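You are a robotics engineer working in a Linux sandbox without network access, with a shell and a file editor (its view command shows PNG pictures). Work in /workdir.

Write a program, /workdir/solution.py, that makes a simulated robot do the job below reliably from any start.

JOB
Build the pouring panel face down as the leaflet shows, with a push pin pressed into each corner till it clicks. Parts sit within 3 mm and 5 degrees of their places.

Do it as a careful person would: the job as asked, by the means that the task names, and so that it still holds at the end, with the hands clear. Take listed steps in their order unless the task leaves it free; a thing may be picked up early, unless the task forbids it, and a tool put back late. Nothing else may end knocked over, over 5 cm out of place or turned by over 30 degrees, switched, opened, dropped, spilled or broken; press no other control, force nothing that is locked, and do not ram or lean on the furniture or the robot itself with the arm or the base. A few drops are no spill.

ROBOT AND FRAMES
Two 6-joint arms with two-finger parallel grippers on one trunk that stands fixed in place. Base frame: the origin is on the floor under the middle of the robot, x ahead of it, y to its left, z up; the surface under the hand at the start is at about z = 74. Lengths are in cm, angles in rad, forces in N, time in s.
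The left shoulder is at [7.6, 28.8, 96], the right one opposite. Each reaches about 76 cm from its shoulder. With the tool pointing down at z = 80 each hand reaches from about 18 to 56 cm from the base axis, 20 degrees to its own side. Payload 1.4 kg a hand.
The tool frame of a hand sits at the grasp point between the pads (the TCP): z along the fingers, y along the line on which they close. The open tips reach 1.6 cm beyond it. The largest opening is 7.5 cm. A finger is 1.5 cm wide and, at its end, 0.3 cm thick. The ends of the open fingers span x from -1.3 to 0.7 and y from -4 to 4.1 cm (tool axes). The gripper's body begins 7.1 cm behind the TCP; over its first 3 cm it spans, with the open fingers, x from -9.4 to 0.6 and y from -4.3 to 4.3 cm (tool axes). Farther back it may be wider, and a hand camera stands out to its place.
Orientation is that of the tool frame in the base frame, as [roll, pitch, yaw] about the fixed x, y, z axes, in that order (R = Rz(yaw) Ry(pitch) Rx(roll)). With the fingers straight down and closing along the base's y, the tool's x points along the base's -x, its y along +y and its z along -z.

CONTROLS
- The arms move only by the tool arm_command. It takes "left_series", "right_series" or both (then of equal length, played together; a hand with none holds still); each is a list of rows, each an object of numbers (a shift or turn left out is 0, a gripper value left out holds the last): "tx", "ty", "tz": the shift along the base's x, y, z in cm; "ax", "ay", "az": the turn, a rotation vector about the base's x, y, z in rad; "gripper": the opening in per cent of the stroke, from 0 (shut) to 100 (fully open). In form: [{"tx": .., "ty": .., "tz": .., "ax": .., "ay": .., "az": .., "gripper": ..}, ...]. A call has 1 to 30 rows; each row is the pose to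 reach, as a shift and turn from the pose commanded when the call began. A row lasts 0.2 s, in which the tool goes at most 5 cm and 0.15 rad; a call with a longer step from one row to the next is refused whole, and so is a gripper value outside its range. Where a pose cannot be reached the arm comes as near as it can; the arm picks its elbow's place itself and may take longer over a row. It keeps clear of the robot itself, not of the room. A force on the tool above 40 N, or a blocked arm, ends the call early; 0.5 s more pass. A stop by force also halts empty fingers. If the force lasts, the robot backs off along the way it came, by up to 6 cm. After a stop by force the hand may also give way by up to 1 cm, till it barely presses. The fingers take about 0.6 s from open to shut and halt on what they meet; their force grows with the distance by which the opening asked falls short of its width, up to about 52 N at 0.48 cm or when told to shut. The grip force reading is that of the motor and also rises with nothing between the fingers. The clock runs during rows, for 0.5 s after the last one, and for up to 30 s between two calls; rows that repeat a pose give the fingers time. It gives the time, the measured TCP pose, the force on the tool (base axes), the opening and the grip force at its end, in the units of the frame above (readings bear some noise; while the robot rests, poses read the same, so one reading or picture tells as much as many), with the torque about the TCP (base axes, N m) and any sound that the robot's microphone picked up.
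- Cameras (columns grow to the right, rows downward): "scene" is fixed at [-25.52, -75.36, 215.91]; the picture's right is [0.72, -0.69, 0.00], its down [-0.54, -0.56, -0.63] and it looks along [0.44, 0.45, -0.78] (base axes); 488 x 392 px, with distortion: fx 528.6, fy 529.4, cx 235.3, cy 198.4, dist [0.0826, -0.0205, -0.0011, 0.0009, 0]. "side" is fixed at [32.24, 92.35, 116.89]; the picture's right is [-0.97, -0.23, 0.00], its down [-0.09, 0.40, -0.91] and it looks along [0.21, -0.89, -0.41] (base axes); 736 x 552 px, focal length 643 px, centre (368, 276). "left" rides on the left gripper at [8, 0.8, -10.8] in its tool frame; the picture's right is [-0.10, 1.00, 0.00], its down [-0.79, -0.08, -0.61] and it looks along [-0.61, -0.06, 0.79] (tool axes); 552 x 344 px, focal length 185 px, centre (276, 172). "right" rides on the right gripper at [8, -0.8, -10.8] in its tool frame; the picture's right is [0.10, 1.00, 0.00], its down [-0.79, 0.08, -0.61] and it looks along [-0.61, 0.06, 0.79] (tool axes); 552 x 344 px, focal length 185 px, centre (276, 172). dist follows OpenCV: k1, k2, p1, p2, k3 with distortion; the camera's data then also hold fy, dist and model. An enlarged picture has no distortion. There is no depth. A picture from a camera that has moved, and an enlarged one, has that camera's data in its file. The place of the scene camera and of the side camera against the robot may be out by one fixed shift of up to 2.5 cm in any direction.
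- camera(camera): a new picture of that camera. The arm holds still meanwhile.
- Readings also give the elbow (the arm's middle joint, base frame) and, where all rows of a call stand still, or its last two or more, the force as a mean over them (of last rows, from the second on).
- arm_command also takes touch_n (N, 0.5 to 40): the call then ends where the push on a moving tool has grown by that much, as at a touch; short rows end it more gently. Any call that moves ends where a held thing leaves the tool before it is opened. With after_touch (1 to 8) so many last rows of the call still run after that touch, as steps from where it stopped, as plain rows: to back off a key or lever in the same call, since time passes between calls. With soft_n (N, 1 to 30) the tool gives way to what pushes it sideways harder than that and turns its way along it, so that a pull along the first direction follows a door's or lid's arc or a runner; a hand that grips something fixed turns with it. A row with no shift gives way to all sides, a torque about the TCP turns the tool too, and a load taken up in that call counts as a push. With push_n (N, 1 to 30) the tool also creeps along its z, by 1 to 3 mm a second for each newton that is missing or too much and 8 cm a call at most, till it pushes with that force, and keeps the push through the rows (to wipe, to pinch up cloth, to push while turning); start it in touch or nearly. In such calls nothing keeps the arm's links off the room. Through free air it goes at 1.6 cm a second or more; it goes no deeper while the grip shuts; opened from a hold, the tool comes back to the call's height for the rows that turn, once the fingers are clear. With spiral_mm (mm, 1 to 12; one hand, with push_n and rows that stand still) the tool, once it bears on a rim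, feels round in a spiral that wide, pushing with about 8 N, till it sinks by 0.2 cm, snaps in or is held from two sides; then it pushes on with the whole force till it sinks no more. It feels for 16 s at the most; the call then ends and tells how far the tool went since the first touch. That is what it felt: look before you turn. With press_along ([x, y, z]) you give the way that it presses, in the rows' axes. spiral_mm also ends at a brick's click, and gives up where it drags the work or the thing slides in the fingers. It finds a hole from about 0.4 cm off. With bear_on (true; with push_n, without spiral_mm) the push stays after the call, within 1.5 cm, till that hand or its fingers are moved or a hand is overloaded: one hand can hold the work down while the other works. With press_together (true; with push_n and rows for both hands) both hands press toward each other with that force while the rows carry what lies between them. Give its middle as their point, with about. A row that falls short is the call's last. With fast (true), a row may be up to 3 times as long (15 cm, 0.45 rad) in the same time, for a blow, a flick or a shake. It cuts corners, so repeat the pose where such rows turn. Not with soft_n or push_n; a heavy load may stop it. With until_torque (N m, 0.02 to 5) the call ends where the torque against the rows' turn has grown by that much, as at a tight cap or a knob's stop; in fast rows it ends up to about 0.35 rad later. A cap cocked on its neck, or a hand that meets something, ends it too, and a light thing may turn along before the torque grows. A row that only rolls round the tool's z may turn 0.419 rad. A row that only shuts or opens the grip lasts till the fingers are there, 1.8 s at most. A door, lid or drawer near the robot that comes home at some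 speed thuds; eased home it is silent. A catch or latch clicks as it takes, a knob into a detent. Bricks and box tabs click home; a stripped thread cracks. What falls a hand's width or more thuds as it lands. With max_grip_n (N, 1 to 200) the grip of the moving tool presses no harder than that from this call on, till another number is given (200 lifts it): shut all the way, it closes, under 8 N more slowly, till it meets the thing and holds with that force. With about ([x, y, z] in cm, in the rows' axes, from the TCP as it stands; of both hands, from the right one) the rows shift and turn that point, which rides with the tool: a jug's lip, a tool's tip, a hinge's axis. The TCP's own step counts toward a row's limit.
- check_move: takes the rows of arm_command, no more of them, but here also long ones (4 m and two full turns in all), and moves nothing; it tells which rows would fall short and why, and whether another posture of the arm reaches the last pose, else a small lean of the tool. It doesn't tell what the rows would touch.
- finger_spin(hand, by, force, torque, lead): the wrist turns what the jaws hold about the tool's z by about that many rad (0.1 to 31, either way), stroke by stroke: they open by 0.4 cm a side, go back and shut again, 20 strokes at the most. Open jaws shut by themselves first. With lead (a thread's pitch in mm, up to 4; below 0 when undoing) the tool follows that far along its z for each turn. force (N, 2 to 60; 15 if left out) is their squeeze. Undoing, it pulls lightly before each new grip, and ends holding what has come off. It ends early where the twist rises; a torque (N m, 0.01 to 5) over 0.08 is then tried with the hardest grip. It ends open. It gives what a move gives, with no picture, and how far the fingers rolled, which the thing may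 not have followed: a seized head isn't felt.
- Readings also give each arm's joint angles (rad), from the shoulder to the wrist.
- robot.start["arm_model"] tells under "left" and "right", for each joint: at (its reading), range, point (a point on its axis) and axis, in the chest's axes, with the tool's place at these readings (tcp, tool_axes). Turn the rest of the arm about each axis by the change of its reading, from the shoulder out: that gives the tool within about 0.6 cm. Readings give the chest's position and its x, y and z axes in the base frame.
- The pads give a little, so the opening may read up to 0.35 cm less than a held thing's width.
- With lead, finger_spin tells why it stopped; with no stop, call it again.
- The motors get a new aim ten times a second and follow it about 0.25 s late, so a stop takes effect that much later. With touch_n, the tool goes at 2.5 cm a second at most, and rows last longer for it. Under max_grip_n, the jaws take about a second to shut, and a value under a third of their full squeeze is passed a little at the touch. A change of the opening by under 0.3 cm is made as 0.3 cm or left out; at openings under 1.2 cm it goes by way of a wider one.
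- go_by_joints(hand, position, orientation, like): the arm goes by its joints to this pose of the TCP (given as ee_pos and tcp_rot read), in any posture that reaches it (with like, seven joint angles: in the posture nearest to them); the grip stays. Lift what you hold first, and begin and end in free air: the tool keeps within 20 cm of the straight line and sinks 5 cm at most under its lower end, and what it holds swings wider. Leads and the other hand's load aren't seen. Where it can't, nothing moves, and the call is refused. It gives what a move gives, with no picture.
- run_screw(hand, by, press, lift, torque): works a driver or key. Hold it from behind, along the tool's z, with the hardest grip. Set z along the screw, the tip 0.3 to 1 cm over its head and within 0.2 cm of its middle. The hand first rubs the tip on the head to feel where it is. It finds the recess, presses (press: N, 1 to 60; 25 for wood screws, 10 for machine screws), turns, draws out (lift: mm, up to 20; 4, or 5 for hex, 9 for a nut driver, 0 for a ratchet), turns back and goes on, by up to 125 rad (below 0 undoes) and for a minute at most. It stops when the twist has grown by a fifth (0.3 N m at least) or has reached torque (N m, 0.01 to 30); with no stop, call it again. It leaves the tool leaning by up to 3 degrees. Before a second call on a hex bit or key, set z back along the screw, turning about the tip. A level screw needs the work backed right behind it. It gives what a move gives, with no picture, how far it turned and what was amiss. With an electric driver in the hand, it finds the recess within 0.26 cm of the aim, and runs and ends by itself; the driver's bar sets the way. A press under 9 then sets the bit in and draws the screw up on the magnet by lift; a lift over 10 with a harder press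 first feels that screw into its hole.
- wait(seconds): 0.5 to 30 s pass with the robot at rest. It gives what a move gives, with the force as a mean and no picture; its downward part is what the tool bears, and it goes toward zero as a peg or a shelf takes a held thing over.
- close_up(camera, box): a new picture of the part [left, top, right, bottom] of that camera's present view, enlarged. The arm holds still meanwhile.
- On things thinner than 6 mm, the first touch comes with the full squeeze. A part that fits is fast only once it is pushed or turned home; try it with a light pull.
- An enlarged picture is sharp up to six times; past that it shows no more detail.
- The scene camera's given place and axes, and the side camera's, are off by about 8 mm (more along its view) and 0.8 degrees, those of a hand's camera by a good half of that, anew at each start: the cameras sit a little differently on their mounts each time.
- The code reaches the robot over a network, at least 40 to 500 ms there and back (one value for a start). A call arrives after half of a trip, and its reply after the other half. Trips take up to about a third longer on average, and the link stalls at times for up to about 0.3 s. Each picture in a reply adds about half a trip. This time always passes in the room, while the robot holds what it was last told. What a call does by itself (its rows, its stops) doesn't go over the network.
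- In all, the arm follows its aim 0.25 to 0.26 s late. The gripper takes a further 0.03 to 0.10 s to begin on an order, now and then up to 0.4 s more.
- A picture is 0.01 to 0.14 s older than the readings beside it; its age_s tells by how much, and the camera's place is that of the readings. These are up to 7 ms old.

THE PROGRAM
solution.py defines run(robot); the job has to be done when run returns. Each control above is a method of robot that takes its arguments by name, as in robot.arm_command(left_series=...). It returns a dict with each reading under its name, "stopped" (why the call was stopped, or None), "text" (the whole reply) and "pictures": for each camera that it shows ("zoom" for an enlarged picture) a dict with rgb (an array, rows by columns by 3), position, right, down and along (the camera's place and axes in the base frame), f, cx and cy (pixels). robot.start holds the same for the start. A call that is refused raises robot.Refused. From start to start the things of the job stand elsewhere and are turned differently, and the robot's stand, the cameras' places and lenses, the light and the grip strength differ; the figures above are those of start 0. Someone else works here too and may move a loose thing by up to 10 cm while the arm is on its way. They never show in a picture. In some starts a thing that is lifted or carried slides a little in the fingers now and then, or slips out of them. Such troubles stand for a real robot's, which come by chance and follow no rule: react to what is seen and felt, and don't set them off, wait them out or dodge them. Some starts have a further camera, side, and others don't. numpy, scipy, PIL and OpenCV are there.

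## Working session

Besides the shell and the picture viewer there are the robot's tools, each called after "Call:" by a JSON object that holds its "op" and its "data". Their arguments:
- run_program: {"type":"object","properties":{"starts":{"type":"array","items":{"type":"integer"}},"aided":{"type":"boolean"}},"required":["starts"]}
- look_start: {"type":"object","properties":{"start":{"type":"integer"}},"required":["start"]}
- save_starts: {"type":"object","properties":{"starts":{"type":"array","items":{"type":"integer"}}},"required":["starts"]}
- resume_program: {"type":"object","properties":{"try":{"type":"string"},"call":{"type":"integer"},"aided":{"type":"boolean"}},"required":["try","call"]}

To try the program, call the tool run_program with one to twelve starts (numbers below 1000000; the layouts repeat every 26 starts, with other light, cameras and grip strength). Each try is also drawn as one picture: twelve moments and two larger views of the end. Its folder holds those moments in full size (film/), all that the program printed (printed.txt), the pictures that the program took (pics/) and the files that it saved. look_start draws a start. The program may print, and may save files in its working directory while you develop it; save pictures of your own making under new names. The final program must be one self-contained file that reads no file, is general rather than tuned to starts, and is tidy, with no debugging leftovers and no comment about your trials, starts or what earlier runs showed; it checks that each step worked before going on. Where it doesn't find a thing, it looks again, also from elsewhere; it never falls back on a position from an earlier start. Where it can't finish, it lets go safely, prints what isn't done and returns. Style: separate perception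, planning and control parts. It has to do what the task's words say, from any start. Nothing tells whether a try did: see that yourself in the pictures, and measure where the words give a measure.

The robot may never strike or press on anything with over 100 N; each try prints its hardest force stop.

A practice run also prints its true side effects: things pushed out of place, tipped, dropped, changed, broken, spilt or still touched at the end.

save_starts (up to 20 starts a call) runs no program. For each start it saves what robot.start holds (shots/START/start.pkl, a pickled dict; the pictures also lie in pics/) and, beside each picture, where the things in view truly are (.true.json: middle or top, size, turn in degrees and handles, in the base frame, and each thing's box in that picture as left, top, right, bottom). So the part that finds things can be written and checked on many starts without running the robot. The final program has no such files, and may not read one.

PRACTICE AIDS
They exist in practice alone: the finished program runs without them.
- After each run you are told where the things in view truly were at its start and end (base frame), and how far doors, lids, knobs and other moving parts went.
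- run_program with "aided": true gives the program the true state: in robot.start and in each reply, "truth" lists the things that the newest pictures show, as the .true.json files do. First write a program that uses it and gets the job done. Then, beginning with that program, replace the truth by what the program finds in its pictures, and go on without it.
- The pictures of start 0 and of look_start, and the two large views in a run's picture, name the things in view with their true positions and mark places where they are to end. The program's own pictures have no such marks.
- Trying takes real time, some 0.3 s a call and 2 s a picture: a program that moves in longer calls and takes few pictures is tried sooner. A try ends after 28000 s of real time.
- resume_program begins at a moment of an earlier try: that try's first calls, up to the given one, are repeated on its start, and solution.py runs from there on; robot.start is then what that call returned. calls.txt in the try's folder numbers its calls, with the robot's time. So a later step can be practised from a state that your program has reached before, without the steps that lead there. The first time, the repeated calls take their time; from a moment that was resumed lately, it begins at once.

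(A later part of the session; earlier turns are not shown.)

```bash
cd /workdir; cat dev/build.py dev/k0.py dev/viz.py dev/dims.py dev/exp_dims.py dev/mont.py lay.py
```

```text
import glob,sys
src=''.join(open(f).read() for f in sorted(glob.glob('/workdir/src/*.py')))
open('/workdir/dev/sol.py','w').write(src)
if len(sys.argv)>1:
    if sys.argv[1]=='final': open('/workdir/solution.py','w').write(src)
    else: open('/workdir/solution.py','w').write(src+'\n'+open(sys.argv[1]).read())
"""scratch kinematics for experiments"""
import numpy as np, pickle
from scipy.spatial.transform import Rotation as Rot
def rx(a): c,s=np.cos(a),np.sin(a); return np.array([[1,0,0],[0,c,-s],[0,s,c]])
def ry(a): c,s=np.cos(a),np.sin(a); return np.array([[c,0,s],[0,1,0],[-s,0,c]])
def rz(a): c,s=np.cos(a),np.sin(a); return np.array([[c,-s,0],[s,c,0],[0,0,1]])
def T(R=None,p=None):
    M=np.eye(4)
    if R is not None: M[:3,:3]=R
    if p is not None: M[:3,3]=p
    return M
def inv(M): return T(M[:3,:3].T,-M[:3,:3].T@M[:3,3])
def rv(R): return Rot.from_matrix(R).as_rotvec()
def ex(v): return Rot.from_rotvec(v).as_matrix()
SG={'left':-1,'right':1}
LO=np.array([-2.58309,-1.53589,0.03491,-1.53589,0.03491,-2.05949]);HI=np.array([3.01942,2.05949,3.05433,1.53589,3.10669,2.05949])
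G=dict(sh=2.0,up=26.4,fa=24.5,fo=6.0,wr=7.4,tx=4.4,tz=16.63)
def frames(h,q,G=G):
    s=SG[h]
    A=T(rz(s*q[0]),[6,-30*s,96]); B=A@T(ry(q[1]),[G['sh'],0,0]); C=B@T(ry(q[2]),[0,0,G['up']])
    D=C@T(ry(q[3]),[-G['fo'],0,G['fa']]); E=D@T(rx(s*(q[4]-np.pi/2)),[0,0,G['wr']]); F=E@T(rz(s*q[5]))
    return [A,B,C,D,E,F,F@T(None,[G['tx'],0,G['tz']])]
def fk(h,q): return frames(h,q)[-1]
def ik(h,M,check=True):
    s=SG[h]; R=M[:3,:3]; W=M[:3,3]-R@[G['tx'],0,G['tz']]-[6,-30*s,96]
    az=np.arctan2(W[1],W[0]); L=rz(-az)@R; z=L[:,2]
    pitch=np.arctan2(z[0],z[2])%(2*np.pi); a5=-np.arcsin(z[1])
    Z=rx(-a5)@ry(-pitch)@L; a6=np.arctan2(Z[1,0],Z[0,0])
    r=np.hypot(W[0],W[1])-G['sh']-G['wr']*np.sin(pitch); zz=W[2]-G['wr']*np.cos(pitch)
    l1=G['up'];l2=np.hypot(G['fa'],G['fo']); c=(r*r+zz*zz-l1*l1-l2*l2)/(2*l1*l2)
    if abs(c)>1: return None
    e=np.arccos(c); q2=np.arctan2(r,zz)-np.arctan2(l2*np.sin(e),l1+l2*c); q3=e+np.arctan2(G['fo'],G['fa'])
    q=np.array([s*az,q2,q3,pitch-q2-q3,np.pi/2+s*a5,s*a6])
    if check and (np.any(q<LO+.03) or np.any(q>HI-.03)): return None
    return q
def read(r,h): return T(Rot.from_euler('xyz',r[h+'_tcp_rot']).as_matrix(),r[h+'_ee_pos'])
def rq(r,h): return np.delete(r[h+'_joint angles'],2)
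def tool(p,yaw=0,tilt=0,roll=0):
    return T(rz(yaw)@ry(-tilt)@np.diag([-1.,1,-1])@rx(roll),p)
class Bot:
    def __init__(s,robot):
        s.r=robot; s.last=robot.start; s.cmd={h:read(robot.start,h) for h in SG}; s.log=[]
    def rows(s,h,poses,**kw):
        g=kw.pop('gripper',None)
        for i in range(0,len(poses),30):
            c=s.cmd[h]; rows=[]
            for P in poses[i:i+30]:
                row=dict(zip(('tx','ty','tz','ax','ay','az'),map(float,np.r_[P[:3,3]-c[:3,3],rv(P[:3,:3]@c[:3,:3].T)])))
                if g is not None: row['gripper']=g
                rows.append(row)
            s.last=s.r.arm_command(**{h+'_series':rows},**kw); s.cmd[h]=P
            if s.last['stopped']: print('STOP',s.last['stopped']); break
        return s.last
    def goq(s,h,q,**kw):
        q0=ik(h,s.cmd[h],False); n=int(np.ceil(max(np.abs(q-q0).max()/.05,1)))
        while True:
            P=[fk(h,q0+(q-q0)*i/n) for i in range(n+1)]
            if all(np.linalg.norm(a[:3,3]-b[:3,3])<4.5 and np.linalg.norm(rv(a[:3,:3].T@b[:3,:3]))<.14 for a,b in zip(P,P[1:])): break
            n+=2
        return s.rows(h,P[1:],**kw)
    def line(s,h,M,step=3,**kw):
        c=s.cmd[h]; w=rv(M[:3,:3]@c[:3,:3].T); d=M[:3,3]-c[:3,3]; n=int(np.ceil(max(np.linalg.norm(d)/step,np.linalg.norm(w)/.1,1)))
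        return s.rows(h,[T(ex(w*i/n)@c[:3,:3],c[:3,3]+d*i/n) for i in range(1,n+1)],**kw)
    def jump(s,h,M):
        s.last=s.r.go_by_joints(hand=h,position=list(map(float,M[:3,3])),orientation=list(map(float,Rot.from_matrix(M[:3,:3]).as_euler('xyz'))),like=list(map(float,np.insert(ik(h,M,False),2,0)))); s.cmd[h]=M; return s.last
import cv2,numpy as np
from mont import mont
def draw(view,fitted,scene,scale=1,S=None):
    import sol as S0
    S=S or S0
    im=np.clip(view.image[...,::-1],0,255).astype(np.uint8).copy()
    if scale!=1: im=cv2.resize(im,None,fx=scale,fy=scale,interpolation=cv2.INTER_CUBIC)
    if not fitted: return im
    m=S.Matches(view,fitted,scene,3,4)
    ag=(S.soft(m.weights,0.05,.4)*np.exp(-.5*(m.offsets/.9)**2)).max(1,initial=0)
    for u,a in zip(m.pixels,ag):
        p=tuple(((u+.5)*scale-.5).round().astype(int)); cv2.circle(im,p,0 if scale==1 else 1,(255,255,0) if a>.5 else (255,0,255),-1)
    return im
import sys; sys.path.insert(0,'/workdir/dev')
from sol import *
import json
from viz import *
def load(run,n):
    p=json.load(open(f'/workdir/runs/{run}/pics/{n}.json')); p['rgb']=cv2.imread(f'/workdir/runs/{run}/pics/{n}.png')[...,::-1]; return p
def lying_pin(x,y,yaw,tip=.07):
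    return make_pose(rot_z(yaw)@rot_y(np.pi/2+tip),(x,y,TABLE_Z+1.3))@make_pose(None,(0,0,-1.05))
def tune(make,par,items,steps,rounds=4,free=None):
    """items: (views, body, scene)"""
    def score(p,keep=False):
        sh=make(**p); tot=0
        for views,b,scene in items:
            old=b.pose; b.shape=sh
            f=Fit(views,[b],scene+[b],{b:free if free is not None else lying(.3,.05)},reach=4)
            f.measure(4,3); like=f.likeness(np.zeros(6),1.0).max(1); tot+=(f.trust@like)/f.trust.sum()
            if not keep: b.pose=old
        return tot/len(items)
    best=score(par,True)
    for r in range(rounds):
        for k in steps:
            for sg in (1,-1):
                while True:
                    p=dict(par); p[k]+=sg*steps[k]/2**r; s=score(p)
                    if s>best+1e-4: best,par=s,p
                    else: break
        best=score(par,True)
    print(round(best,3),{k:round(v,3) for k,v in par.items()}); return par
def mk_block(h=2.8,cut=1.1,inner=-.25,H=1.9,pl=.5,hr=.55,hx=-1.6):
    s=Shape('block'); s.prism([(-h,-h),(h,-h),(h,cut),(cut,h),(-h,h)],H-pl,H,CHERRY); s.prism([(inner,inner),(h,inner),(h,cut),(cut,h),(inner,h)],0,H-pl,CHERRY); s.ring(hx,hx,H,hr,True); return s
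def mk_pin(rf=1.3,zf=.25,rn=.75,z1=.8,z2=2.5,rh=1.1,zh=2.85,H=3.2,nl=1.1,nr=.08):
    s=Shape('pin'); s.turned(0,0,[(rf,0),(rf,zf),(rn,z1)],BLUE); s.turned(0,0,[(rn,z1),(rn,z2)],BLUE); s.turned(0,0,[(rn,z2),(rh,zh),(rh,H)],BLUE); s.turned(0,0,[(nr,-nl),(nr,0)],STEEL)
    for r,z in ((rf,0),(rf,zf),(rh,zh),(rh,H),(nr,-nl)): s.ring(0,0,z,r)
    return s
def mk_rack(l=10,w=1.5,H=1.6,a=2.75,b=7.5):
    s=Shape('rack'); s.box(-l,l,-w,w,0,H,WOOD)
    for x in (-b,-a,a,b): s.ring(x,0,H,.17,True)
    return s
if __name__=='__main__':
    R='004_start1'; cam=Camera(picture_pose(load(R,'006_zoom'))); V={n:View(load(R,f'{n:03d}_zoom'),cam) for n in (1,6,7,8,9,10,12)}
    P=Body(PANEL,flat_pose(47,2,PANEL_Z)); M=Body(MAT_SHAPE,flat_pose(47,2,TABLE_Z))
    Fit([V[6]],[P,M],[P,M],{cam:spread(1.5,.015)},reach=70,guesses=500)
    ims=[]; B=[]
    for x,y,a in ((36.9,-29.3,-94),(46.3,-23.4,91)):
        best=None
        for k in range(4):
            b=Body(BLOCK,flat_pose(x,y,74,(a+90*k)*DEG)); f=Fit([V[7]],[b],[b],{b:lying(.4,.03)},reach=25,guesses=100); print(k,f.support(),b.pose[:3,3])
            if best is None or f.support()[0]>best[0]: best=(f.support()[0],b)
        B.append(best[1])
    tune(mk_block,dict(h=2.8,cut=1.1,inner=-.25,H=1.9,pl=.5,hr=.55,hx=-1.6),[([V[7]],b,[]) for b in B],dict(cut=.1,inner=.2,hr=.04,hx=.04,pl=.04,H=.04,h=.04))
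    ims.append(draw(V[7],B,B))
    N=[]
    for x,y,a,n in ((64.7,-9.6,160,8),(31.9,-20,172,10),(55,-26.6,-48,8),(65.9,-35.1,6,8)):
        best=None
        for k in range(4):
            b=Body(PIN,lying_pin(x,y,(a+90*k)*DEG)); f=Fit([V[n]],[b],[b],{b:spread(.4,.05,.03,.02)},reach=25,guesses=100)
            if best is None or f.support()[0]>best[0]: best=(f.support()[0],b,k)
        print(best); N.append(([V[n]],best[1],[]))
    tune(mk_pin,dict(rf=1.3,zf=.25,rn=.75,z1=.8,z2=2.5,rh=1.1,zh=2.85,H=3.2,nl=1.1,nr=.08),N,dict(zf=.08,rn=.04,rh=.04,zh=.1,H=.1,z1=.1,z2=.1,nl=.1,rf=.03),free=spread(.2,.05,.03,.02))
    print([b.pose[2].round(3) for _,b,_ in N])
    c=V[8].on_level(np.array([[141,201],[216,181],[697,435],[618,465.]]),75.6); print(c)
    rk=Body(mk_rack(),flat_pose(*c.mean(0)[:2],74,np.pi/2)); Fit([V[8]],[rk],[rk],{rk:lying(.5,.03)},reach=25)
    tune(mk_rack,dict(l=11,w=1.5,H=1.6,a=2.75,b=7.5),[([V[8]],rk,[])],dict(l=.2,w=.1,H=.1,a=.2,b=.2)); print(rk.pose[:3,3],yaw_of(rk.pose), carry(inverse(rk.pose),V[8].on_level(np.array([[219,212],[331,273],[456,341],[597,417.]]),75.6)))
    ims.append(draw(V[8],[b for _,b,_ in N]+[rk],[b for _,b,_ in N]+[rk])); ims.append(draw(V[10],[N[1][1]],[N[1][1]])); ims.append(draw(V[12],[P],[P]))
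    mont(ims,2,'/workdir/tmp/a.png')
    a,b=V[1].on_level(np.array([[57,383],[482,533.]]),74.1); print('leaflet foot',a,b,norm(a-b), V[1].on_level(np.array([[665,470.]]),74.2))
    for u,base in (([206,24],a),([675,72],b)):
        d=unit(b-a); r=V[1].rays(np.array(u,float)); e=cam.pose[:3,3]; t=((base-e)@d)/(r@d); print('top',e+t*r-base)
from k0 import *
import sol,pickle
def run(robot):
    b=Bot(robot); pics=[]; A=pickle.load(open('/workdir/tmp/arms.pkl','rb'))
    def see(h,M,pts):
        a=A[1,h]; q=a.motors_for(M); b.goq(h,q); r=robot.wait(seconds=.5)
        C=a.tool(a.solve(read(r,h)))@a.mount(); P=[robot.camera(camera=h)['pictures'][h]]; v=sol.View(P[0],sol.Camera(C))
        for c,s in pts:
            u,d=v.project(np.array(c,float)); w=max(46,s*185/d); P.append(robot.close_up(camera=h,box=[int(x) for x in (u[0]-w,u[1]-w*.623,u[0]+w,u[1]+w*.623)])['pictures']['zoom'])
        pics.append(dict(C=C,P=P))
    b.jump('left',tool([22,52,100],yaw=.9))
    see('right',tool([38,-20,80]),[([31.9,-20,75.2],3.5)])
    see('right',tool([34,-16,79],tilt=.4),[([31.9,-20,75.2],3.5),([38,-17.4,75],3.5),([38,-9.5,77],2)])
    see('right',tool([42,-9.5,81]),[([38,-9.5,77],2),([38,-17.4,75],3.5)])
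    see('right',tool([38,-10,81],yaw=1.57,tilt=.8),[([38,-9.5,77],2),([38,-17.4,75],3.5)])
    b.jump('right',tool([22,-52,100],yaw=-.9))
    b.jump('left',tool([42,22,90]))
    see('left',tool([42,22,80]),[([37.5,22.6,75],3.5)])
    see('left',tool([38,22,80],tilt=.8),[([37.5,22.6,75],3.5)])
    pickle.dump(pics,open('log.pkl','wb'))
import sys,cv2,numpy as np
def mont(files,cols,out,w=None,labels=None):
    ims=[cv2.imread(f) if isinstance(f,str) else f for f in files]
    h0,w0=ims[0].shape[:2]
    w=w or w0; h=int(h0*w/w0)
    ims=[cv2.resize(i,(w,h),interpolation=cv2.INTER_AREA if i.shape[1]>w else cv2.INTER_CUBIC) for i in ims]
    if labels:
        for i,l in zip(ims,labels): cv2.putText(i,str(l),(4,16),0,0.5,(0,255,255),1)
    while len(ims)%cols: ims.append(np.zeros_like(ims[0]))
    cv2.imwrite(out,np.vstack([np.hstack(ims[i:i+cols]) for i in range(0,len(ims),cols)]))
if __name__=='__main__':
    fs=sys.argv[4:]
    mont(fs,int(sys.argv[2]),sys.argv[1],int(sys.argv[3]) or None,[f.split('/')[-1][:-4] if 'shots' not in f else f.split('/')[1] for f in fs])
import json,glob,pickle
for s in range(26):
    T={}
    for f in glob.glob(f'shots/{s}/pics/*.true.json'):
        for t in json.load(open(f))['things']:
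            T[(t['name'],tuple(t['centre']))]=t
    d=pickle.load(open(f'shots/{s}/start.pkl','rb'))
    print('==',s,list(d['pictures']),d['left_ee_pos'],d['right_ee_pos'],d['chest position'],d['pictures']['scene']['position'],d['pictures']['scene']['rgb'].shape, d['pictures']['left']['rgb'].shape,d['pictures']['left']['f'], d['pictures'].get('side',{}).get('position'))
    import itertools
    for n,g in itertools.groupby(sorted(T.items()),key=lambda k:k[0][0]):
        g=[x[1] for x in g]
        print('   ',n,g[0]['size'],' '.join(f"({t['centre'][0]},{t['centre'][1]},{t['centre'][2]};{t['yaw']:.0f},{t['tilt']})" for t in g))
```

```bash
cd /workdir; cat dev/calfull.py dev/exp_cal.py; python3 lay.py | cut -c1-400
```

```text
"""full offline calibration from a fit.pkl"""
from sol import *
import pickle
def calfull(run,h):
    D=pickle.load(open(f'{run}/log.pkl','rb')); L=[e for e in pickle.load(open(f'{run}/fit.pkl','rb')) if e['h']==h]
    a=Arm(h,D['start']); Q=[a.solve(read_pose(e['r'],h)) for e in L]; P=[np.sign(e['q']-e['q0'])[0]*(e['kind']=='go') for e in L]
    def res(z):
        x=ERROR_MEAN+z*ERROR_SPREAD
        return np.r_[np.concatenate([step_between(a.links(q,p,x)[-1]@a.mount(x),e['true'])*[1,1,1,30,30,30]/.06 for q,p,e in zip(Q,P,L)]),z]
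    r=least_squares(res,np.zeros(23),loss='soft_l1'); a.errors=ERROR_MEAN+r.x*ERROR_SPREAD
    return a,r
if __name__=='__main__':
    np.set_printoptions(suppress=True,linewidth=200,precision=1)
    out={}
    for s in (0,1,8):
        for h in('left','right'):
            a,r=calfull(f'/workdir/runs/006_start{s}',h); print(s,h,r.fun[:-23].reshape(-1,6).std(0),r.x); out[s,h]=a
    pickle.dump(out,open('/workdir/tmp/arms.pkl','wb'))
from k0 import *
import pickle
HP=np.array([[0,0,1.6],[-9.4,6,-7.1],[-9.4,-6,-7.1],[10,3,-10],[10,-3,-10],[8,0,-8],[1,6,-7],[1,-6,-7]])
def run(robot):
    b=Bot(robot); rng=np.random.default_rng(int(abs(robot.start['left_ee_pos'][0])*100))
    pan=[t for t in robot.start['truth'] if t['name']=='birch panel'][0]; pc=np.array(pan['centre']); pc[2]=74.9
    X={}
    for h in SG:
        p=robot.start['pictures'][h]; X[h]=inv(read(robot.start,h))@T(np.c_[p['right'],p['down'],p['along']],p['position'])
    park={h:tool([22,-52*SG[h],100],yaw=-.9*SG[h]) for h in SG}
    for h in SG: b.jump(h,park[h])
    log=[]
    for h in SG:
        n=0
        while n<36:
            M=tool([rng.uniform(24,60),pc[1]+rng.uniform(-25,25),rng.uniform(82,102)],rng.uniform(-2.2,2.2),rng.uniform(-.6,.75),rng.uniform(-.15,.15))
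            q=ik(h,M)
            if q is None or q[2]<.4 or q[2]>2.5: continue
            P=HP@M[:3,:3].T+M[:3,3]
            if P[:,2].min()<81 or P[:,0].max()>pc[0]+17 or P[:,0].min()<20: continue
            C=inv(M@X[h]); cs=np.array([pc+[a*10,c*12.7,0] for a in(-1,1) for c in(-1,1)])@C[:3,:3].T+C[:3,3]
            uv=cs[:,:2]/cs[:,2:]*184.7+[276,172]
            ok=(cs[:,2]>3)&(uv[:,0]>10)&(uv[:,0]<540)&(uv[:,1]>10)&(uv[:,1]<240)
            if ok.sum()<4: continue
            q0=ik(h,b.cmd[h],False)
            bad=False
            for t in np.linspace(0,1,12):
                F=fk(h,q0+(q-q0)*t); P=HP@F[:3,:3].T+F[:3,3]
                if P[:,2].min()<80 or P[:,0].max()>pc[0]+18 or (n>0 and P[:,0].min()<18): bad=True
            if bad: continue
            n+=1
            r=b.goq(h,q); 
            if r['stopped']: b.jump(h,M)
            r1=robot.wait(seconds=.5)
            box=[max(0,uv[:,0].min()-30),max(0,uv[:,1].min()-30),min(552,uv[:,0].max()+30),min(344,uv[:,1].max()+30)]
            z=robot.close_up(camera=h,box=[int(v) for v in box])
            log.append(dict(h=h,q=q,q0=q0,r0=r,r=r1,pic=z['pictures']['zoom'],kind='go'))
            if n%3==0:
                amp=np.array([.012,.02,.025,.02,.015,.015])
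                seq=[fk(h,q+amp*s*a) for a,s in zip(np.linspace(1,0,9)[:-1],[1,-1]*4) for _ in range(2)]+[M]
                r=b.rows(h,seq); r1=robot.wait(seconds=.5)
                z=robot.close_up(camera=h,box=[int(v) for v in box])
                log.append(dict(h=h,q=q,q0=q0,r0=r,r=r1,pic=z['pictures']['zoom'],kind='dither'))
            if n%6==0: robot.camera(camera=h)
        b.jump(h,park[h])
    pickle.dump(dict(log=log,pan=pan,start=robot.start),open('log.pkl','wb'))
== 0 ['scene', 'right', 'left', 'side'] [32.39, 8.18, 95.63] [31.93, -23.21, 95.71] [0.01, 0.01, 96.0] [-25.52 -75.36 215.91] (392, 488, 3) (344, 552, 3) 184.7 [ 32.24  92.35 116.89]
    birch panel [25.4, 20.3, 3.1] (47.0,7.0,75.9;-90,0)
    blue push pin [2.6, 2.6, 4.3] (49.7,-37.0,75.2;-102,95) (50.1,-29.1,75.2;-92,95) (62.1,-37.1,75.2;-127,95) (80.3,-24.5,75.2;36,95)
    corner block [5.6, 5.6, 1.9] (40.2,48.9,74.9;-85,0) (40.4,-34.1,74.9;173,0) (48.1,35.8,74.9;115,0) (63.6,-6.9,74.9;-136,0)
    long bar [25.4, 2.4, 2.0] (31.2,22.4,75.0;-84,0) (48.2,25.6,75.0;-2,0)
    short bar [20.3, 2.4, 2.0] (42.4,-22.8,75.0;173,0) (46.8,-15.7,75.0;-10,0)
== 1 ['scene', 'right', 'left', 'side'] [30.13, 39.66, 95.28] [32.26, -22.74, 98.12] [-0.01, 0.0, 95.99] [  6.52 -66.32 195.27] (392, 488, 3) (344, 552, 3) 184.7 [  4.92 -80.82 113.7 ]
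    birch panel [25.4, 20.3, 3.1] (47.0,2.0,75.9;-90,0)
    blue push pin [2.6, 2.6, 4.3] (31.9,-20.0,75.2;172,95) (55.0,-26.6,75.2;-48,95) (64.7,-9.6,75.2;160,95) (65.9,-35.1,75.2;6,95)
    corner block [5.6, 5.6, 1.9] (33.3,48.3,74.9;162,0) (36.9,-29.3,74.9;-94,0) (42.6,38.5,74.9;29,0) (46.3,-23.4,74.9;91,0)
    long bar [25.4, 2.4, 2.0] (48.4,22.4,75.0;-1,0) (51.5,27.5,75.0;4,0)
    short bar [20.3, 2.4, 2.0] (45.7,-40.9,75.0;173,0) (46.9,-17.4,75.0;0,0)
== 2 ['scene', 'right', 'left', 'side'] [31.65, 10.65, 95.62] [32.49, -22.3, 95.66] [-0.01, -0.0, 95.98] [ 96.49 -32.09 166.57] (392, 488, 3) (344, 552, 3) 184.7 [ 27.25 102.73 113.16]
    birch panel [25.4, 20.3, 3.1] (47.0,7.0,75.9;-90,0)
    blue push pin [2.6, 2.6, 4.3] (58.4,-38.5,75.2;-99,95) (63.9,-2.4,75.2;150,95) (71.1,-16.2,75.2;-154,95) (72.2,-22.4,75.2;-144,95)
    corner block [5.6, 5.6, 1.9] (33.6,-28.7,74.9;109,0) (43.6,54.8,74.9;65,0) (61.6,40.9,74.9;-149,0) (65.9,-42.2,74.9;102,0)
    long bar [25.4, 2.4, 2.0] (44.1,32.9,75.0;3,0) (51.4,27.4,75.0;4,0)
    short bar [20.3, 2.4, 2.0] (43.9,-14.9,75.0;0,0) (47.9,-32.2,75.0;64,0)
== 3 ['scene', 'right', 'left', 'side'] [37.75, 22.24, 95.73] [28.14, -43.56, 100.52] [0.0, -0.01, 96.0] [ 36.71  94.7  143.29] (392, 488, 3) (344, 552, 3) 184.7 [-20.12 128.59 111.98]
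    birch panel [25.4, 20.3, 3.1] (47.0,17.0,75.9;-90,0)
    blue push pin [2.6, 2.6, 4.3] (39.5,-24.9,75.2;146,95) (50.8,-21.4,75.2;-67,95) (66.0,19.6,75.2;145,95) (68.4,-21.0,75.2;-72,95)
    corner block [5.6, 5.6, 1.9] (31.4,30.9,74.9;-123,0) (33.6,61.1,74.9;40,0) (58.6,-30.4,74.9;6,0) (69.7,-4.2,74.9;-180,0)
    long bar [25.4, 2.4, 2.0] (43.0,47.0,75.0;6,0) (47.0,37.5,75.0;0,0)
    short bar [20.3, 2.4, 2.0] (29.6,3.4,75.0;98,0) (47.7,-7.9,75.0;24,0)
== 4 ['scene', 'right', 'left', 'side'] [31.62, 10.4, 95.76] [32.84, -21.8, 95.66] [-0.01, 0.02, 96.0] [ 28.02  92.89 136.75] (392, 488, 3) (344, 552, 3) 184.7 [-17.06 163.53 134.44]
    birch panel [25.4, 20.3, 3.1] (42.0,12.0,75.9;-90,0)
    blue push pin [2.6, 2.6, 4.3] (37.8,-6.6,75.2;-104,95) (53.5,-23.0,75.4;163,102) (56.7,-2.4,75.2;166,95) (69.8,-22.9,75.2;-9,95)
    corner block [5.6, 5.6, 1.9] (29.3,56.9,74.9;-168,0) (41.8,-28.8,74.9;16,0) (52.6,-33.5,74.9;76,0) (56.4,50.3,74.9;140,0)
    long bar [25.4, 2.4, 2.0] (39.5,32.9,75.0;-1,0) (47.7,40.0,75.0;-168,0)
    short bar [20.3, 2.4, 2.0] (40.1,-9.3,75.0;-4,0) (41.1,-15.1,75.0;1,0)
== 5 ['scene', 'right', 'left', 'side'] [32.97, 21.46, 97.84] [29.55, -40.63, 95.36] [0.0, 0.01, 96.0] [  5.44  92.52 148.94] (392, 488, 3) (344, 552, 3) 184.7 [-59.91 208.98 155.75]
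    birch panel [25.4, 20.3, 3.1] (42.0,17.0,75.9;-90,0)
    blue push pin [2.6, 2.6, 4.3] (45.0,-27.9,75.2;-143,95) (50.9,-12.1,75.2;169,95) (61.0,18.9,75.2;15,95) (62.8,0.9,75.2;-147,95)
    corner block [5.6, 5.6, 1.9] (35.6,-17.8,74.9;-165,0) (37.1,39.8,74.9;-66,0) (44.0,61.9,74.9;126,0) (45.4,-11.8,74.9;158,0)
    long bar [25.4, 2.4, 2.0] (34.0,60.4,75.0;76,0) (56.7,43.8,75.0;-84,0)
    short bar [20.3, 2.4, 2.0] (28.6,-16.7,75.0;-90,0) (34.2,-1.5,75.0;2,0)
== 6 ['scene', 'right', 'left', 'side'] [30.62, 24.79, 101.39] [30.86, -37.93, 95.39] [0.01, 0.0, 96.0] [-11.15 124.93 159.33] (392, 488, 3) (344, 552, 3) 184.7 [ 64.49 -71.69 124.18]
    birch panel [25.4, 20.3, 3.1] (37.0,17.0,75.9;-90,0)
    blue push pin [2.6, 2.6, 4.3] (55.1,-22.0,75.2;26,95) (55.8,15.7,75.2;120,95) (56.4,3.8,75.2;71,95) (60.4,-13.9,75.2;-166,95)
    corner block [5.6, 5.6, 1.9] (22.4,37.9,74.9;79,0) (29.3,-6.5,74.9;-178,0) (47.3,-28.0,74.9;61,0) (57.1,59.2,74.9;114,0)
    long bar [25.4, 2.4, 2.0] (31.6,60.3,75.0;78,0) (44.9,38.4,75.0;-23,0)
    panel leaflet [42.0, 19.3, 26.5] (71.7,19.2,87.3;-86,0)
    short bar [20.3, 2.4, 2.0] (32.7,-29.9,75.0;147,0) (40.7,-10.2,75.0;61,0)
== 7 ['scene', 'right', 'left', 'side'] [25.54, 9.16, 100.9] [30.58, -13.52, 95.71] [0.0, -0.02, 95.98] [ 69.79 -39.55 161.6 ] (392, 488, 3) (344, 552, 3) 184.7 [ 21.25 -78.28 106.52]
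    birch panel [25.4, 20.3, 3.1] (37.0,12.0,75.9;-90,0)
    blue push pin [2.6, 2.6, 4.3] (40.3,-4.4,75.3;-38,89) (52.2,12.4,75.2;-137,95) (55.9,-17.5,75.2;-120,95) (57.0,1.9,75.2;-94,95)
    corner block [5.6, 5.6, 1.9] (24.2,-21.0,74.9;-94,0) (29.5,54.5,74.9;65,0) (37.6,-31.3,74.9;-41,0) (39.5,54.9,74.9;-14,0)
    long bar [25.4, 2.4, 2.0] (37.5,42.7,75.0;-11,0) (40.6,32.5,75.0;-177,0)
    short bar [20.3, 2.4, 2.0] (32.9,-9.5,75.0;1,0) (34.5,-14.8,75.0;-1,0)
== 8 ['scene', 'right', 'left', 'side'] [30.31, 13.88, 95.72] [29.96, -14.44, 102.0] [0.01, 0.0, 96.01] [113.76  48.9  142.68] (392, 488, 3) (344, 552, 3) 184.7 [ 10.98 -76.91 111.13]
    birch panel [25.4, 20.3, 3.1] (42.0,12.0,75.9;-90,0)
    blue push pin [2.6, 2.6, 4.3] (25.1,-2.6,75.2;-126,95) (26.1,-8.5,75.2;76,95) (45.2,-34.8,75.2;178,95) (63.2,-22.3,75.2;9,95)
    corner block [5.6, 5.6, 1.9] (29.0,-34.1,74.9;-101,0) (41.3,43.1,74.9;-98,0) (50.0,-10.0,74.9;-95,0) (61.5,44.6,74.9;57,0)
    long bar [25.4, 2.4, 2.0] (24.0,44.7,75.0;-86,0) (50.2,34.1,75.0;-2,0)
    short bar [20.3, 2.4, 2.0] (41.9,-16.9,75.0;-1,0) (60.3,9.4,75.0;-95,0)
== 9 ['scene', 'right', 'left', 'side'] [28.33, 43.22, 95.42] [34.17, -19.61, 95.66] [-0.0, 0.01, 96.01] [ 17.53  82.65 192.01] (392, 488, 3) (344, 552, 3) 184.7 [  -9.54 -109.8   118.1 ]
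    birch panel [25.4, 20.3, 3.1] (47.0,7.0,75.9;-90,0)
    blue push pin [2.6, 2.6, 4.3] (30.9,-13.4,75.2;-169,95) (66.9,-2.5,75.2;-8,95) (68.7,-25.7,75.2;-101,95) (76.8,-21.1,75.2;-26,95)
    corner block [5.6, 5.6, 1.9] (34.0,-40.9,74.9;101,0) (42.8,-31.0,74.9;75,0) (44.0,40.2,74.9;158,0) (57.0,41.5,74.9;160,0)
    long bar [25.4, 2.4, 2.0] (33.0,39.9,75.0;-95,0) (57.8,28.4,75.0;14,0)
    short bar [20.3, 2.4, 2.0] (45.1,-12.1,75.0;-1,0) (45.6,-22.4,75.0;5,0)
== 10 ['scene', 'right', 'left', 'side'] [33.23, 21.29, 98.44] [27.25, -44.95, 95.48] [0.01, 0.02, 96.0] [ 18.48 -45.45 166.74] (392, 488, 3) (344, 552, 3) 184.7 [1.0000e-02 7.9180e+01 1.1538e+02]
    birch panel [25.4, 20.3, 3.1] (47.0,12.0,75.9;-90,0)
    blue push pin [2.6, 2.6, 4.3] (51.3,-12.5,75.2;-45,95) (58.5,-10.2,75.4;119,102) (61.9,5.0,75.2;55,95) (63.9,14.4,75.2;152,95)
    corner block [5.6, 5.6, 1.9] (35.2,-23.1,74.9;142,0) (41.4,44.5,74.9;34,0) (53.4,44.0,74.9;33,0) (56.3,-37.2,74.9;-102,0)
    long bar [25.4, 2.4, 2.0] (46.7,37.1,75.0;2,0) (47.8,32.3,75.0;2,0)
    short bar [20.3, 2.4, 2.0] (44.4,-5.8,75.0;8,0) (71.3,-18.9,75.0;122,0)
== 11 ['scene', 'right', 'left', 'side'] [28.7, 43.0, 95.54] [33.12, -21.54, 95.7] [0.01, 0.0, 96.01] [-22.12 -79.31 221.6 ] (392, 488, 3) (344, 552, 3) 184.7 [  5.44 -74.34 117.52]
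    birch panel [25.4, 20.3, 3.1] (37.0,12.0,75.9;-90,0)
    blue push pin [2.6, 2.6, 4.3] (45.8,-35.8,75.2;-154,95) (54.2,12.1,75.2;175,95) (55.4,-27.5,75.2;-121,95) (59.4,-10.0,75.2;-79,95)
    corner block [5.6, 5.6, 1.9] (30.1,51.0,74.9;-61,0) (43.5,-21.9,74.9;77,0) (46.8,48.0,74.9;64,0) (65.2,-19.9,74.9;-164,0)
    long bar [25.4, 2.4, 2.0] (32.8,39.1,75.0;-11,0) (43.5,31.9,75.0;-2,0)
    short bar [20.3, 2.4, 2.0] (26.1,-24.4,75.0;-128,0) (34.1,-9.2,75.0;170,0)
== 12 ['scene', 'right', 'left', 'side'] [29.97, 14.98, 99.61] [27.33, -45.25, 95.49] [0.0, 0.0, 96.01] [110.51   1.63 177.1 ] (392, 488, 3) (344, 552, 3) 184.7 [  1.77 138.89 122.48]
    birch panel [25.4, 20.3, 3.1] (47.0,17.0,75.9;-90,0)
    blue push pin [2.6, 2.6, 4.3] (31.9,-18.0,75.2;-165,95) (65.6,-8.0,75.2;1,95) (68.0,2.3,75.2;-166,95) (77.6,-16.7,75.2;-40,95)
    corner block [5.6, 5.6, 1.9] (45.6,66.3,74.9;-144,0) (47.1,36.3,74.9;170,0) (49.0,-21.7,74.9;134,0) (50.8,-11.6,74.9;170,0)
    long bar [25.4, 2.4, 2.0] (45.6,43.5,75.0;-4,0) (59.2,52.2,75.0;3,0)
    short bar [20.3, 2.4, 2.0] (42.0,-2.3,75.0;19,0) (56.1,-33.9,75.0;-150,0)
== 13 ['scene', 'right', 'left', 'side'] [34.52, 26.56, 95.63] [26.09, -7.64, 100.81] [0.01, -0.01, 96.0] [-22.15 147.87 189.02] (392, 488, 3) (344, 552, 3) 184.7 [ -4.71 140.7  120.86]
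    birch panel [25.4, 20.3, 3.1] (47.0,17.0,75.9;-90,0)
    blue push pin [2.6, 2.6, 4.3] (46.0,-27.9,75.2;-75,95) (61.9,-28.2,75.2;-58,95) (64.6,23.8,75.2;-107,95) (74.3,-7.0,75.2;44,95)
    corner block [5.6, 5.6, 1.9] (36.5,-23.8,74.9;-98,0) (42.2,49.6,74.9;-84,0) (54.1,48.2,74.9;-32,0) (66.8,12.3,74.9;-99,0)
    long bar [25.4, 2.4, 2.0] (49.0,36.5,75.0;177,0) (64.7,55.9,75.0;-78,0)
    short bar [20.3, 2.4, 2.0] (40.3,-10.3,75.0;0,0) (46.5,-3.3,75.0;5,0)
== 14 ['scene', 'right', 'left', 'side'] [32.12, 8.86, 95.66] [31.79, -23.29, 95.67] [0.01, 0.02, 96.0] [ 95.79 -55.   146.72] (392, 488, 3) (344, 552, 3) 184.7 [ 16.53  88.81 116.76]
    birch panel [25.4, 20.3, 3.1] (47.0,7.0,75.9;-90,0)
    blue push pin [2.6, 2.6, 4.3] (52.1,-25.9,75.2;-36,95) (54.3,-41.6,75.2;-110,95) (65.2,-10.5,75.2;-131,95) (73.2,-26.2,75.2;-5,95)
    corner block [5.6, 5.6, 1.9] (33.8,44.5,74.9;-125,0) (41.3,-29.2,74.9;-93,0) (48.2,48.3,74.9;-136,0) (77.2,-13.9,74.9;55,0)
    long bar [25.4, 2.4, 2.0] (50.1,27.7,75.0;-1,0) (50.7,34.5,75.0;7,0)
    short bar [20.3, 2.4, 2.0] (42.6,-18.8,75.0;-5,0) (44.7,-13.5,75.0;-2,0)
== 15 ['scene', 'right', 'left', 'side'] [29.02, 41.3, 95.23] [28.37, -17.59, 99.67] [-0.0, -0.02, 96.01] [ 18.47 -73.39 146.4 ] (392, 488, 3) (344, 552, 3) 184.7 [  -9.56 -115.86  116.89]
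    birch panel [25.4, 20.3, 3.1] (42.0,7.0,75.9;-90,0)
    blue push pin [2.6, 2.6, 4.3] (40.6,-26.1,75.2;148,95) (50.0,-26.1,75.2;-120,95) (58.0,-11.0,75.2;-50,95) (61.3,0.0,75.2;164,95)
    corner block [5.6, 5.6, 1.9] (28.0,-28.7,74.9;-21,0) (38.0,56.2,74.9;-105,0) (38.2,-15.5,74.9;-117,0) (60.2,15.5,74.9;26,0)
    long bar [25.4, 2.4, 2.0] (36.6,40.8,75.0;2,0) (49.2,29.9,75.0;-24,0)
    short bar [20.3, 2.4, 2.0] (27.2,-12.6,75.0;99,0) (62.8,-32.7,75.0;70,0)
== 16 ['scene', 'right', 'left', 'side'] [32.48, 8.2, 95.7] [21.57, -50.68, 100.73] [-0.0, 0.01, 96.03] [102.62   3.99 167.95] (392, 488, 3) (344, 552, 3) 184.7 [-17.64 116.67 113.18]
    birch panel [25.4, 20.3, 3.1] (42.0,7.0,75.9;-90,0)
    blue push pin [2.6, 2.6, 4.3] (52.6,-26.4,75.2;75,95) (54.7,-9.9,75.2;-97,95) (56.3,-46.2,75.2;-54,95) (66.2,-30.5,75.2;-134,95)
    corner block [5.6, 5.6, 1.9] (34.2,47.8,74.9;55,0) (40.1,-33.0,74.9;46,0) (44.2,34.8,74.9;-97,0) (51.8,-39.1,74.9;6,0)
    long bar [25.4, 2.4, 2.0] (42.1,26.5,75.0;-179,0) (62.8,16.6,75.0;-92,0)
    short bar [20.3, 2.4, 2.0] (37.2,-13.1,75.0;-11,0) (39.5,-25.3,75.0;2,0)
== 17 ['scene', 'right', 'left', 'side'] [26.93, 4.96, 95.7] [21.04, -51.13, 95.76] [0.01, -0.01, 95.98] [ 32.52  85.56 139.64] (392, 488, 3) (344, 552, 3) 184.7 [-31.58 147.65 141.08]
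    birch panel [25.4, 20.3, 3.1] (52.0,2.0,75.9;-90,0)
    blue push pin [2.6, 2.6, 4.3] (36.3,-23.1,75.2;118,95) (42.9,-38.1,75.2;-144,95) (67.3,-5.2,75.2;-16,95) (78.7,-30.1,75.2;154,95)
    corner block [5.6, 5.6, 1.9] (42.9,47.8,74.9;-74,0) (54.8,-41.7,74.9;-15,0) (55.5,37.2,74.9;-11,0) (75.4,-42.9,74.9;78,0)
    long bar [25.4, 2.4, 2.0] (46.5,21.6,75.0;168,0) (59.1,29.5,75.0;6,0)
    short bar [20.3, 2.4, 2.0] (44.5,-17.4,75.0;-3,0) (50.9,-28.3,75.0;-14,0)
== 18 ['scene', 'right', 'left', 'side'] [30.55, 13.14, 100.77] [32.68, -22.03, 95.68] [-0.01, 0.01, 96.0] [  2.77  86.38 142.65] (392, 488, 3) (344, 552, 3) 184.7 [  15.38 -111.59  118.21]
    birch panel [25.4, 20.3, 3.1] (42.0,12.0,75.9;-90,0)
    blue push pin [2.6, 2.6, 4.3] (25.5,-10.1,75.2;-159,95) (34.2,-15.6,75.2;-110,95) (55.7,-32.6,75.2;-118,95) (61.0,1.9,75.2;-134,95)
    corner block [5.6, 5.6, 1.9] (36.6,-22.9,74.9;-78,0) (38.2,39.8,74.9;27,0) (38.9,60.1,74.9;83,0) (47.4,-16.9,74.9;77,0)
    long bar [25.4, 2.4, 2.0] (53.3,46.4,75.0;-130,0) (60.7,18.8,75.0;-97,0)
    short bar [20.3, 2.4, 2.0] (40.0,-32.7,75.0;177,0) (41.0,-8.9,75.0;-1,0)
== 19 ['scene', 'right', 'left', 'side'] [26.55, 45.85, 98.16] [25.98, -46.86, 98.68] [-0.0, 0.01, 95.99] [ 40.33  95.88 150.66] (392, 488, 3) (344, 552, 3) 184.7 [ 85.24 -77.52 130.74]
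    birch panel [25.4, 20.3, 3.1] (52.0,17.0,75.9;-90,0)
    blue push pin [2.6, 2.6, 4.3] (47.2,-22.4,75.2;-80,95) (51.6,-30.3,75.2;-70,95) (56.9,-16.3,75.2;-21,95) (75.6,-10.5,75.2;-73,95)
    corner block [5.6, 5.6, 1.9] (43.5,65.1,74.9;112,0) (44.2,-14.4,74.9;171,0) (65.8,55.4,74.9;35,0) (73.0,2.7,74.9;168,0)
    long bar [25.4, 2.4, 2.0] (56.0,45.0,75.0;-4,0) (59.3,36.0,75.0;10,0)
    short bar [20.3, 2.4, 2.0] (37.0,-21.6,75.0;93,0) (50.3,-5.2,75.0;-7,0)
== 20 ['scene', 'right', 'left', 'side'] [25.9, 46.31, 100.12] [32.88, -51.94, 95.67] [0.0, -0.0, 96.0] [ 20.84  64.83 163.82] (392, 488, 3) (344, 552, 3) 184.7 [ -49.8  -133.98  142.58]
    blue push pin [2.6, 2.6, 4.3] (42.0,-37.5,75.2;-137,95) (55.9,-28.1,75.2;-103,95) (59.0,-41.7,75.2;-51,95) (66.6,13.4,75.2;1,95)
    corner block [5.6, 5.6, 1.9] (39.0,-26.5,74.9;88,0) (44.5,47.5,74.9;25,0) (53.9,51.7,74.9;38,0) (76.8,-25.3,74.9;89,0)
    long bar [25.4, 2.4, 2.0] (47.6,28.4,75.0;-9,0) (58.4,36.6,75.0;175,0)
    short bar [20.3, 2.4, 2.0] (47.3,-13.9,75.0;1,0) (50.6,-19.4,75.0;5,0)
== 21 ['scene', 'right', 'left', 'side'] [32.47, 7.45, 95.81] [33.51, -20.75, 95.68] [-0.02, 0.01, 96.01] [ 24.24  88.41 142.55] (392, 488, 3) (344, 552, 3) 184.7 [ -5.54 170.57 120.55]
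    birch panel [25.4, 20.3, 3.1] (47.0,7.0,75.9;-90,0)
    blue push pin [2.6, 2.6, 4.3] (43.2,-33.4,75.2;-85,95) (45.9,-26.0,75.2;-158,95) (67.6,-20.4,75.2;-22,95) (68.3,-28.5,75.2;169,95)
    corner block [5.6, 5.6, 1.9] (34.0,-28.6,74.9;-93,0) (37.5,36.2,74.9;55,0) (55.4,-37.7,74.9;28,0) (61.9,34.3,74.9;64,0)
    long bar [25.4, 2.4, 2.0] (42.2,28.3,75.0;-2,0) (53.2,45.1,75.0;91,0)
    short bar [20.3, 2.4, 2.0] (30.8,-7.5,75.0;89,0) (46.7,-16.1,75.0;154,0)
== 22 ['scene', 'right', 'left', 'side'] [28.17, 43.75, 95.53] [37.36, -27.01, 95.7] [0.0, -0.0, 96.02] [ 16.24  58.71 167.12] (392, 488, 3) (344, 552, 3) 184.7 [  11.07 -204.32  137.58]
    birch panel [25.4, 20.3, 3.1] (52.0,7.0,75.9;-90,0)
    blue push pin [2.6, 2.6, 4.3] (36.4,-27.2,75.2;146,95) (41.3,-39.4,75.2;173,95) (52.8,-39.0,75.2;-56,95) (67.5,-9.8,75.2;-125,95)
    corner block [5.6, 5.6, 1.9] (46.3,-29.4,74.9;-89,0) (51.8,54.6,74.9;-104,0) (56.3,45.6,74.9;-172,0) (74.7,-24.9,74.9;-143,0)
    long bar [25.4, 2.4, 2.0] (43.1,43.8,75.0;-84,0) (63.5,29.9,75.0;177,0)
    short bar [20.3, 2.4, 2.0] (46.3,-12.4,75.0;169,0) (48.2,-20.9,75.0;-1,0)
== 23 ['scene', 'right', 'left', 'side'] [27.42, 0.76, 95.78] [28.6, -27.17, 95.64] [0.0, 0.0, 96.0] [-19.72  60.19 197.39] (392, 488, 3) (344, 552, 3) 184.7 [-8.0000e-02 -1.2440e+02  1.1439e+02]
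    birch panel [25.4, 20.3, 3.1] (47.0,2.0,75.9;-90,0)
    blue push pin [2.6, 2.6, 4.3] (33.9,-32.4,75.2;-156,95) (34.4,-42.2,75.2;-106,95) (65.3,-1.4,75.2;112,95) (65.6,-20.6,75.2;-47,95)
    corner block [5.6, 5.6, 1.9] (44.4,32.9,74.9;147,0) (58.7,-49.4,74.9;-78,0) (65.4,37.3,74.9;-124,0) (71.1,-35.2,74.9;-98,0)
    long bar [25.4, 2.4, 2.0] (40.7,49.7,75.0;28,0) (43.3,21.1,75.0;1,0)
    short bar [20.3, 2.4, 2.0] (30.8,-14.0,75.0;91,0) (49.5,-31.5,75.0;18,0)
== 24 ['scene', 'right', 'left', 'side'] [31.67, 10.25, 95.72] [31.84, -23.26, 95.72] [-0.0, 0.0, 96.01] [ 93.63 -42.8  160.24] (392, 488, 3) (344, 552, 3) 184.7 [ 11.51  89.44 111.52]
    birch panel [25.4, 20.3, 3.1] (42.0,2.0,75.9;-90,0)
    blue push pin [2.6, 2.6, 4.3] (28.3,-20.1,75.2;173,95) (38.7,-35.6,75.2;-112,95) (61.5,0.3,75.2;135,95) (72.1,-26.8,75.2;51,95)
    corner block [5.6, 5.6, 1.9] (27.2,33.3,74.9;78,0) (29.9,-42.9,74.9;28,0) (32.8,45.1,74.9;13,0) (39.4,-47.0,74.9;88,0)
    long bar [25.4, 2.4, 2.0] (24.2,14.8,75.0;-94,0) (52.5,25.6,75.0;-164,0)
    short bar [20.3, 2.4, 2.0] (41.9,-24.9,75.0;180,0) (42.3,-19.2,75.0;2,0)
== 25 ['scene', 'right', 'left', 'side'] [28.02, 43.69, 95.37] [30.36, -13.8, 100.17] [-0.0, 0.01, 96.01] [   1.03 -104.68  162.48] (392, 488, 3) (344, 552, 3) 184.7 [ -5.44 128.28 115.8 ]
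    birch panel [25.4, 20.3, 3.1] (47.0,12.0,75.9;-90,0)
    blue push pin [2.6, 2.6, 4.3] (56.7,-39.4,75.2;-62,95) (64.5,-27.3,75.2;168,95) (64.8,13.1,75.2;-173,95) (66.7,3.6,75.2;124,95)
    corner block [5.6, 5.6, 1.9] (44.7,-10.2,74.9;-151,0) (51.8,-20.1,74.9;-110,0) (64.5,27.6,74.9;-113,0) (69.4,44.6,74.9;39,0)
    long bar [25.4, 2.4, 2.0] (30.4,28.3,75.0;98,0) (47.8,39.0,75.0;163,0)
    short bar [20.3, 2.4, 2.0] (30.8,-3.5,75.0;75,0) (36.4,-30.7,75.0;-83,0)
```

View /workdir/start0/pics/000_side.png

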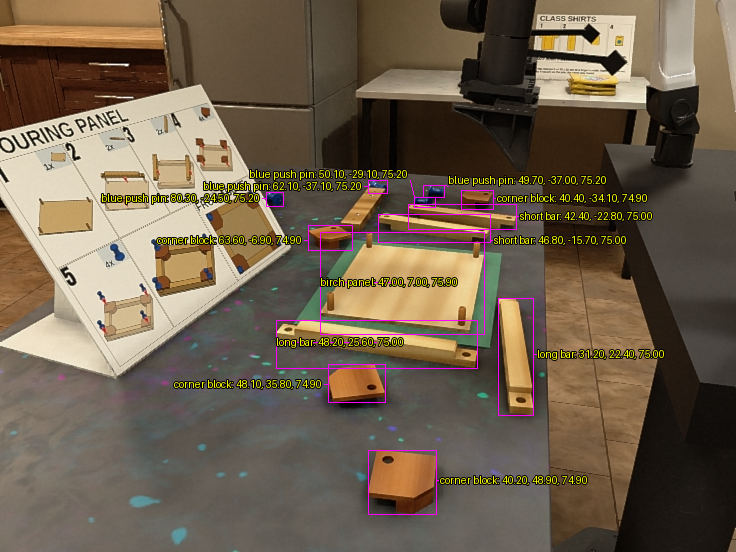

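View /workdir/start0/pics/000_scene.png

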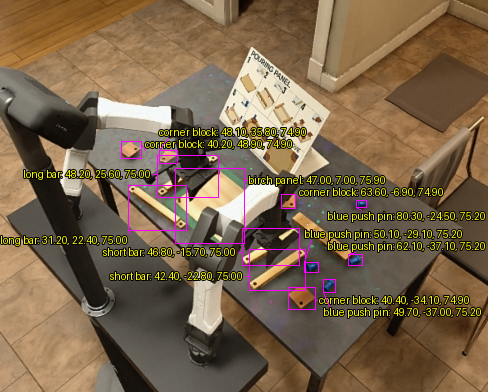

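```bash
cd /workdir; ls runs/009_start1/pics | grep png; cat runs/009_start1/calls.txt | cut -c1-150 | head -30; python3 dev/mont.py tmp/a.png 2 600 runs/009_start1/pics/*zoom.png
```

```text
000_left.png
000_right.png
000_scene.png
000_side.png
005_right.png
006_zoom.png
010_right.png
011_zoom.png
012_zoom.png
013_zoom.png
017_right.png
018_zoom.png
019_zoom.png
024_right.png
025_zoom.png
1 1.4 s go_by_joints
2 4.8 s arm_command
3 6.2 s wait
4 6.5 s camera
5 7.1 s close_up
6 10.6 s arm_command
7 11.9 s wait
8 12.3 s camera
9 12.8 s close_up
10 13.3 s close_up
11 13.9 s close_up
12 19.2 s arm_command
13 20.6 s wait
14 20.9 s camera
15 21.5 s close_up
16 22.0 s close_up
17 29.1 s arm_command
18 30.3 s arm_command
19 31.7 s wait
20 32.1 s camera
21 32.6 s close_up
```

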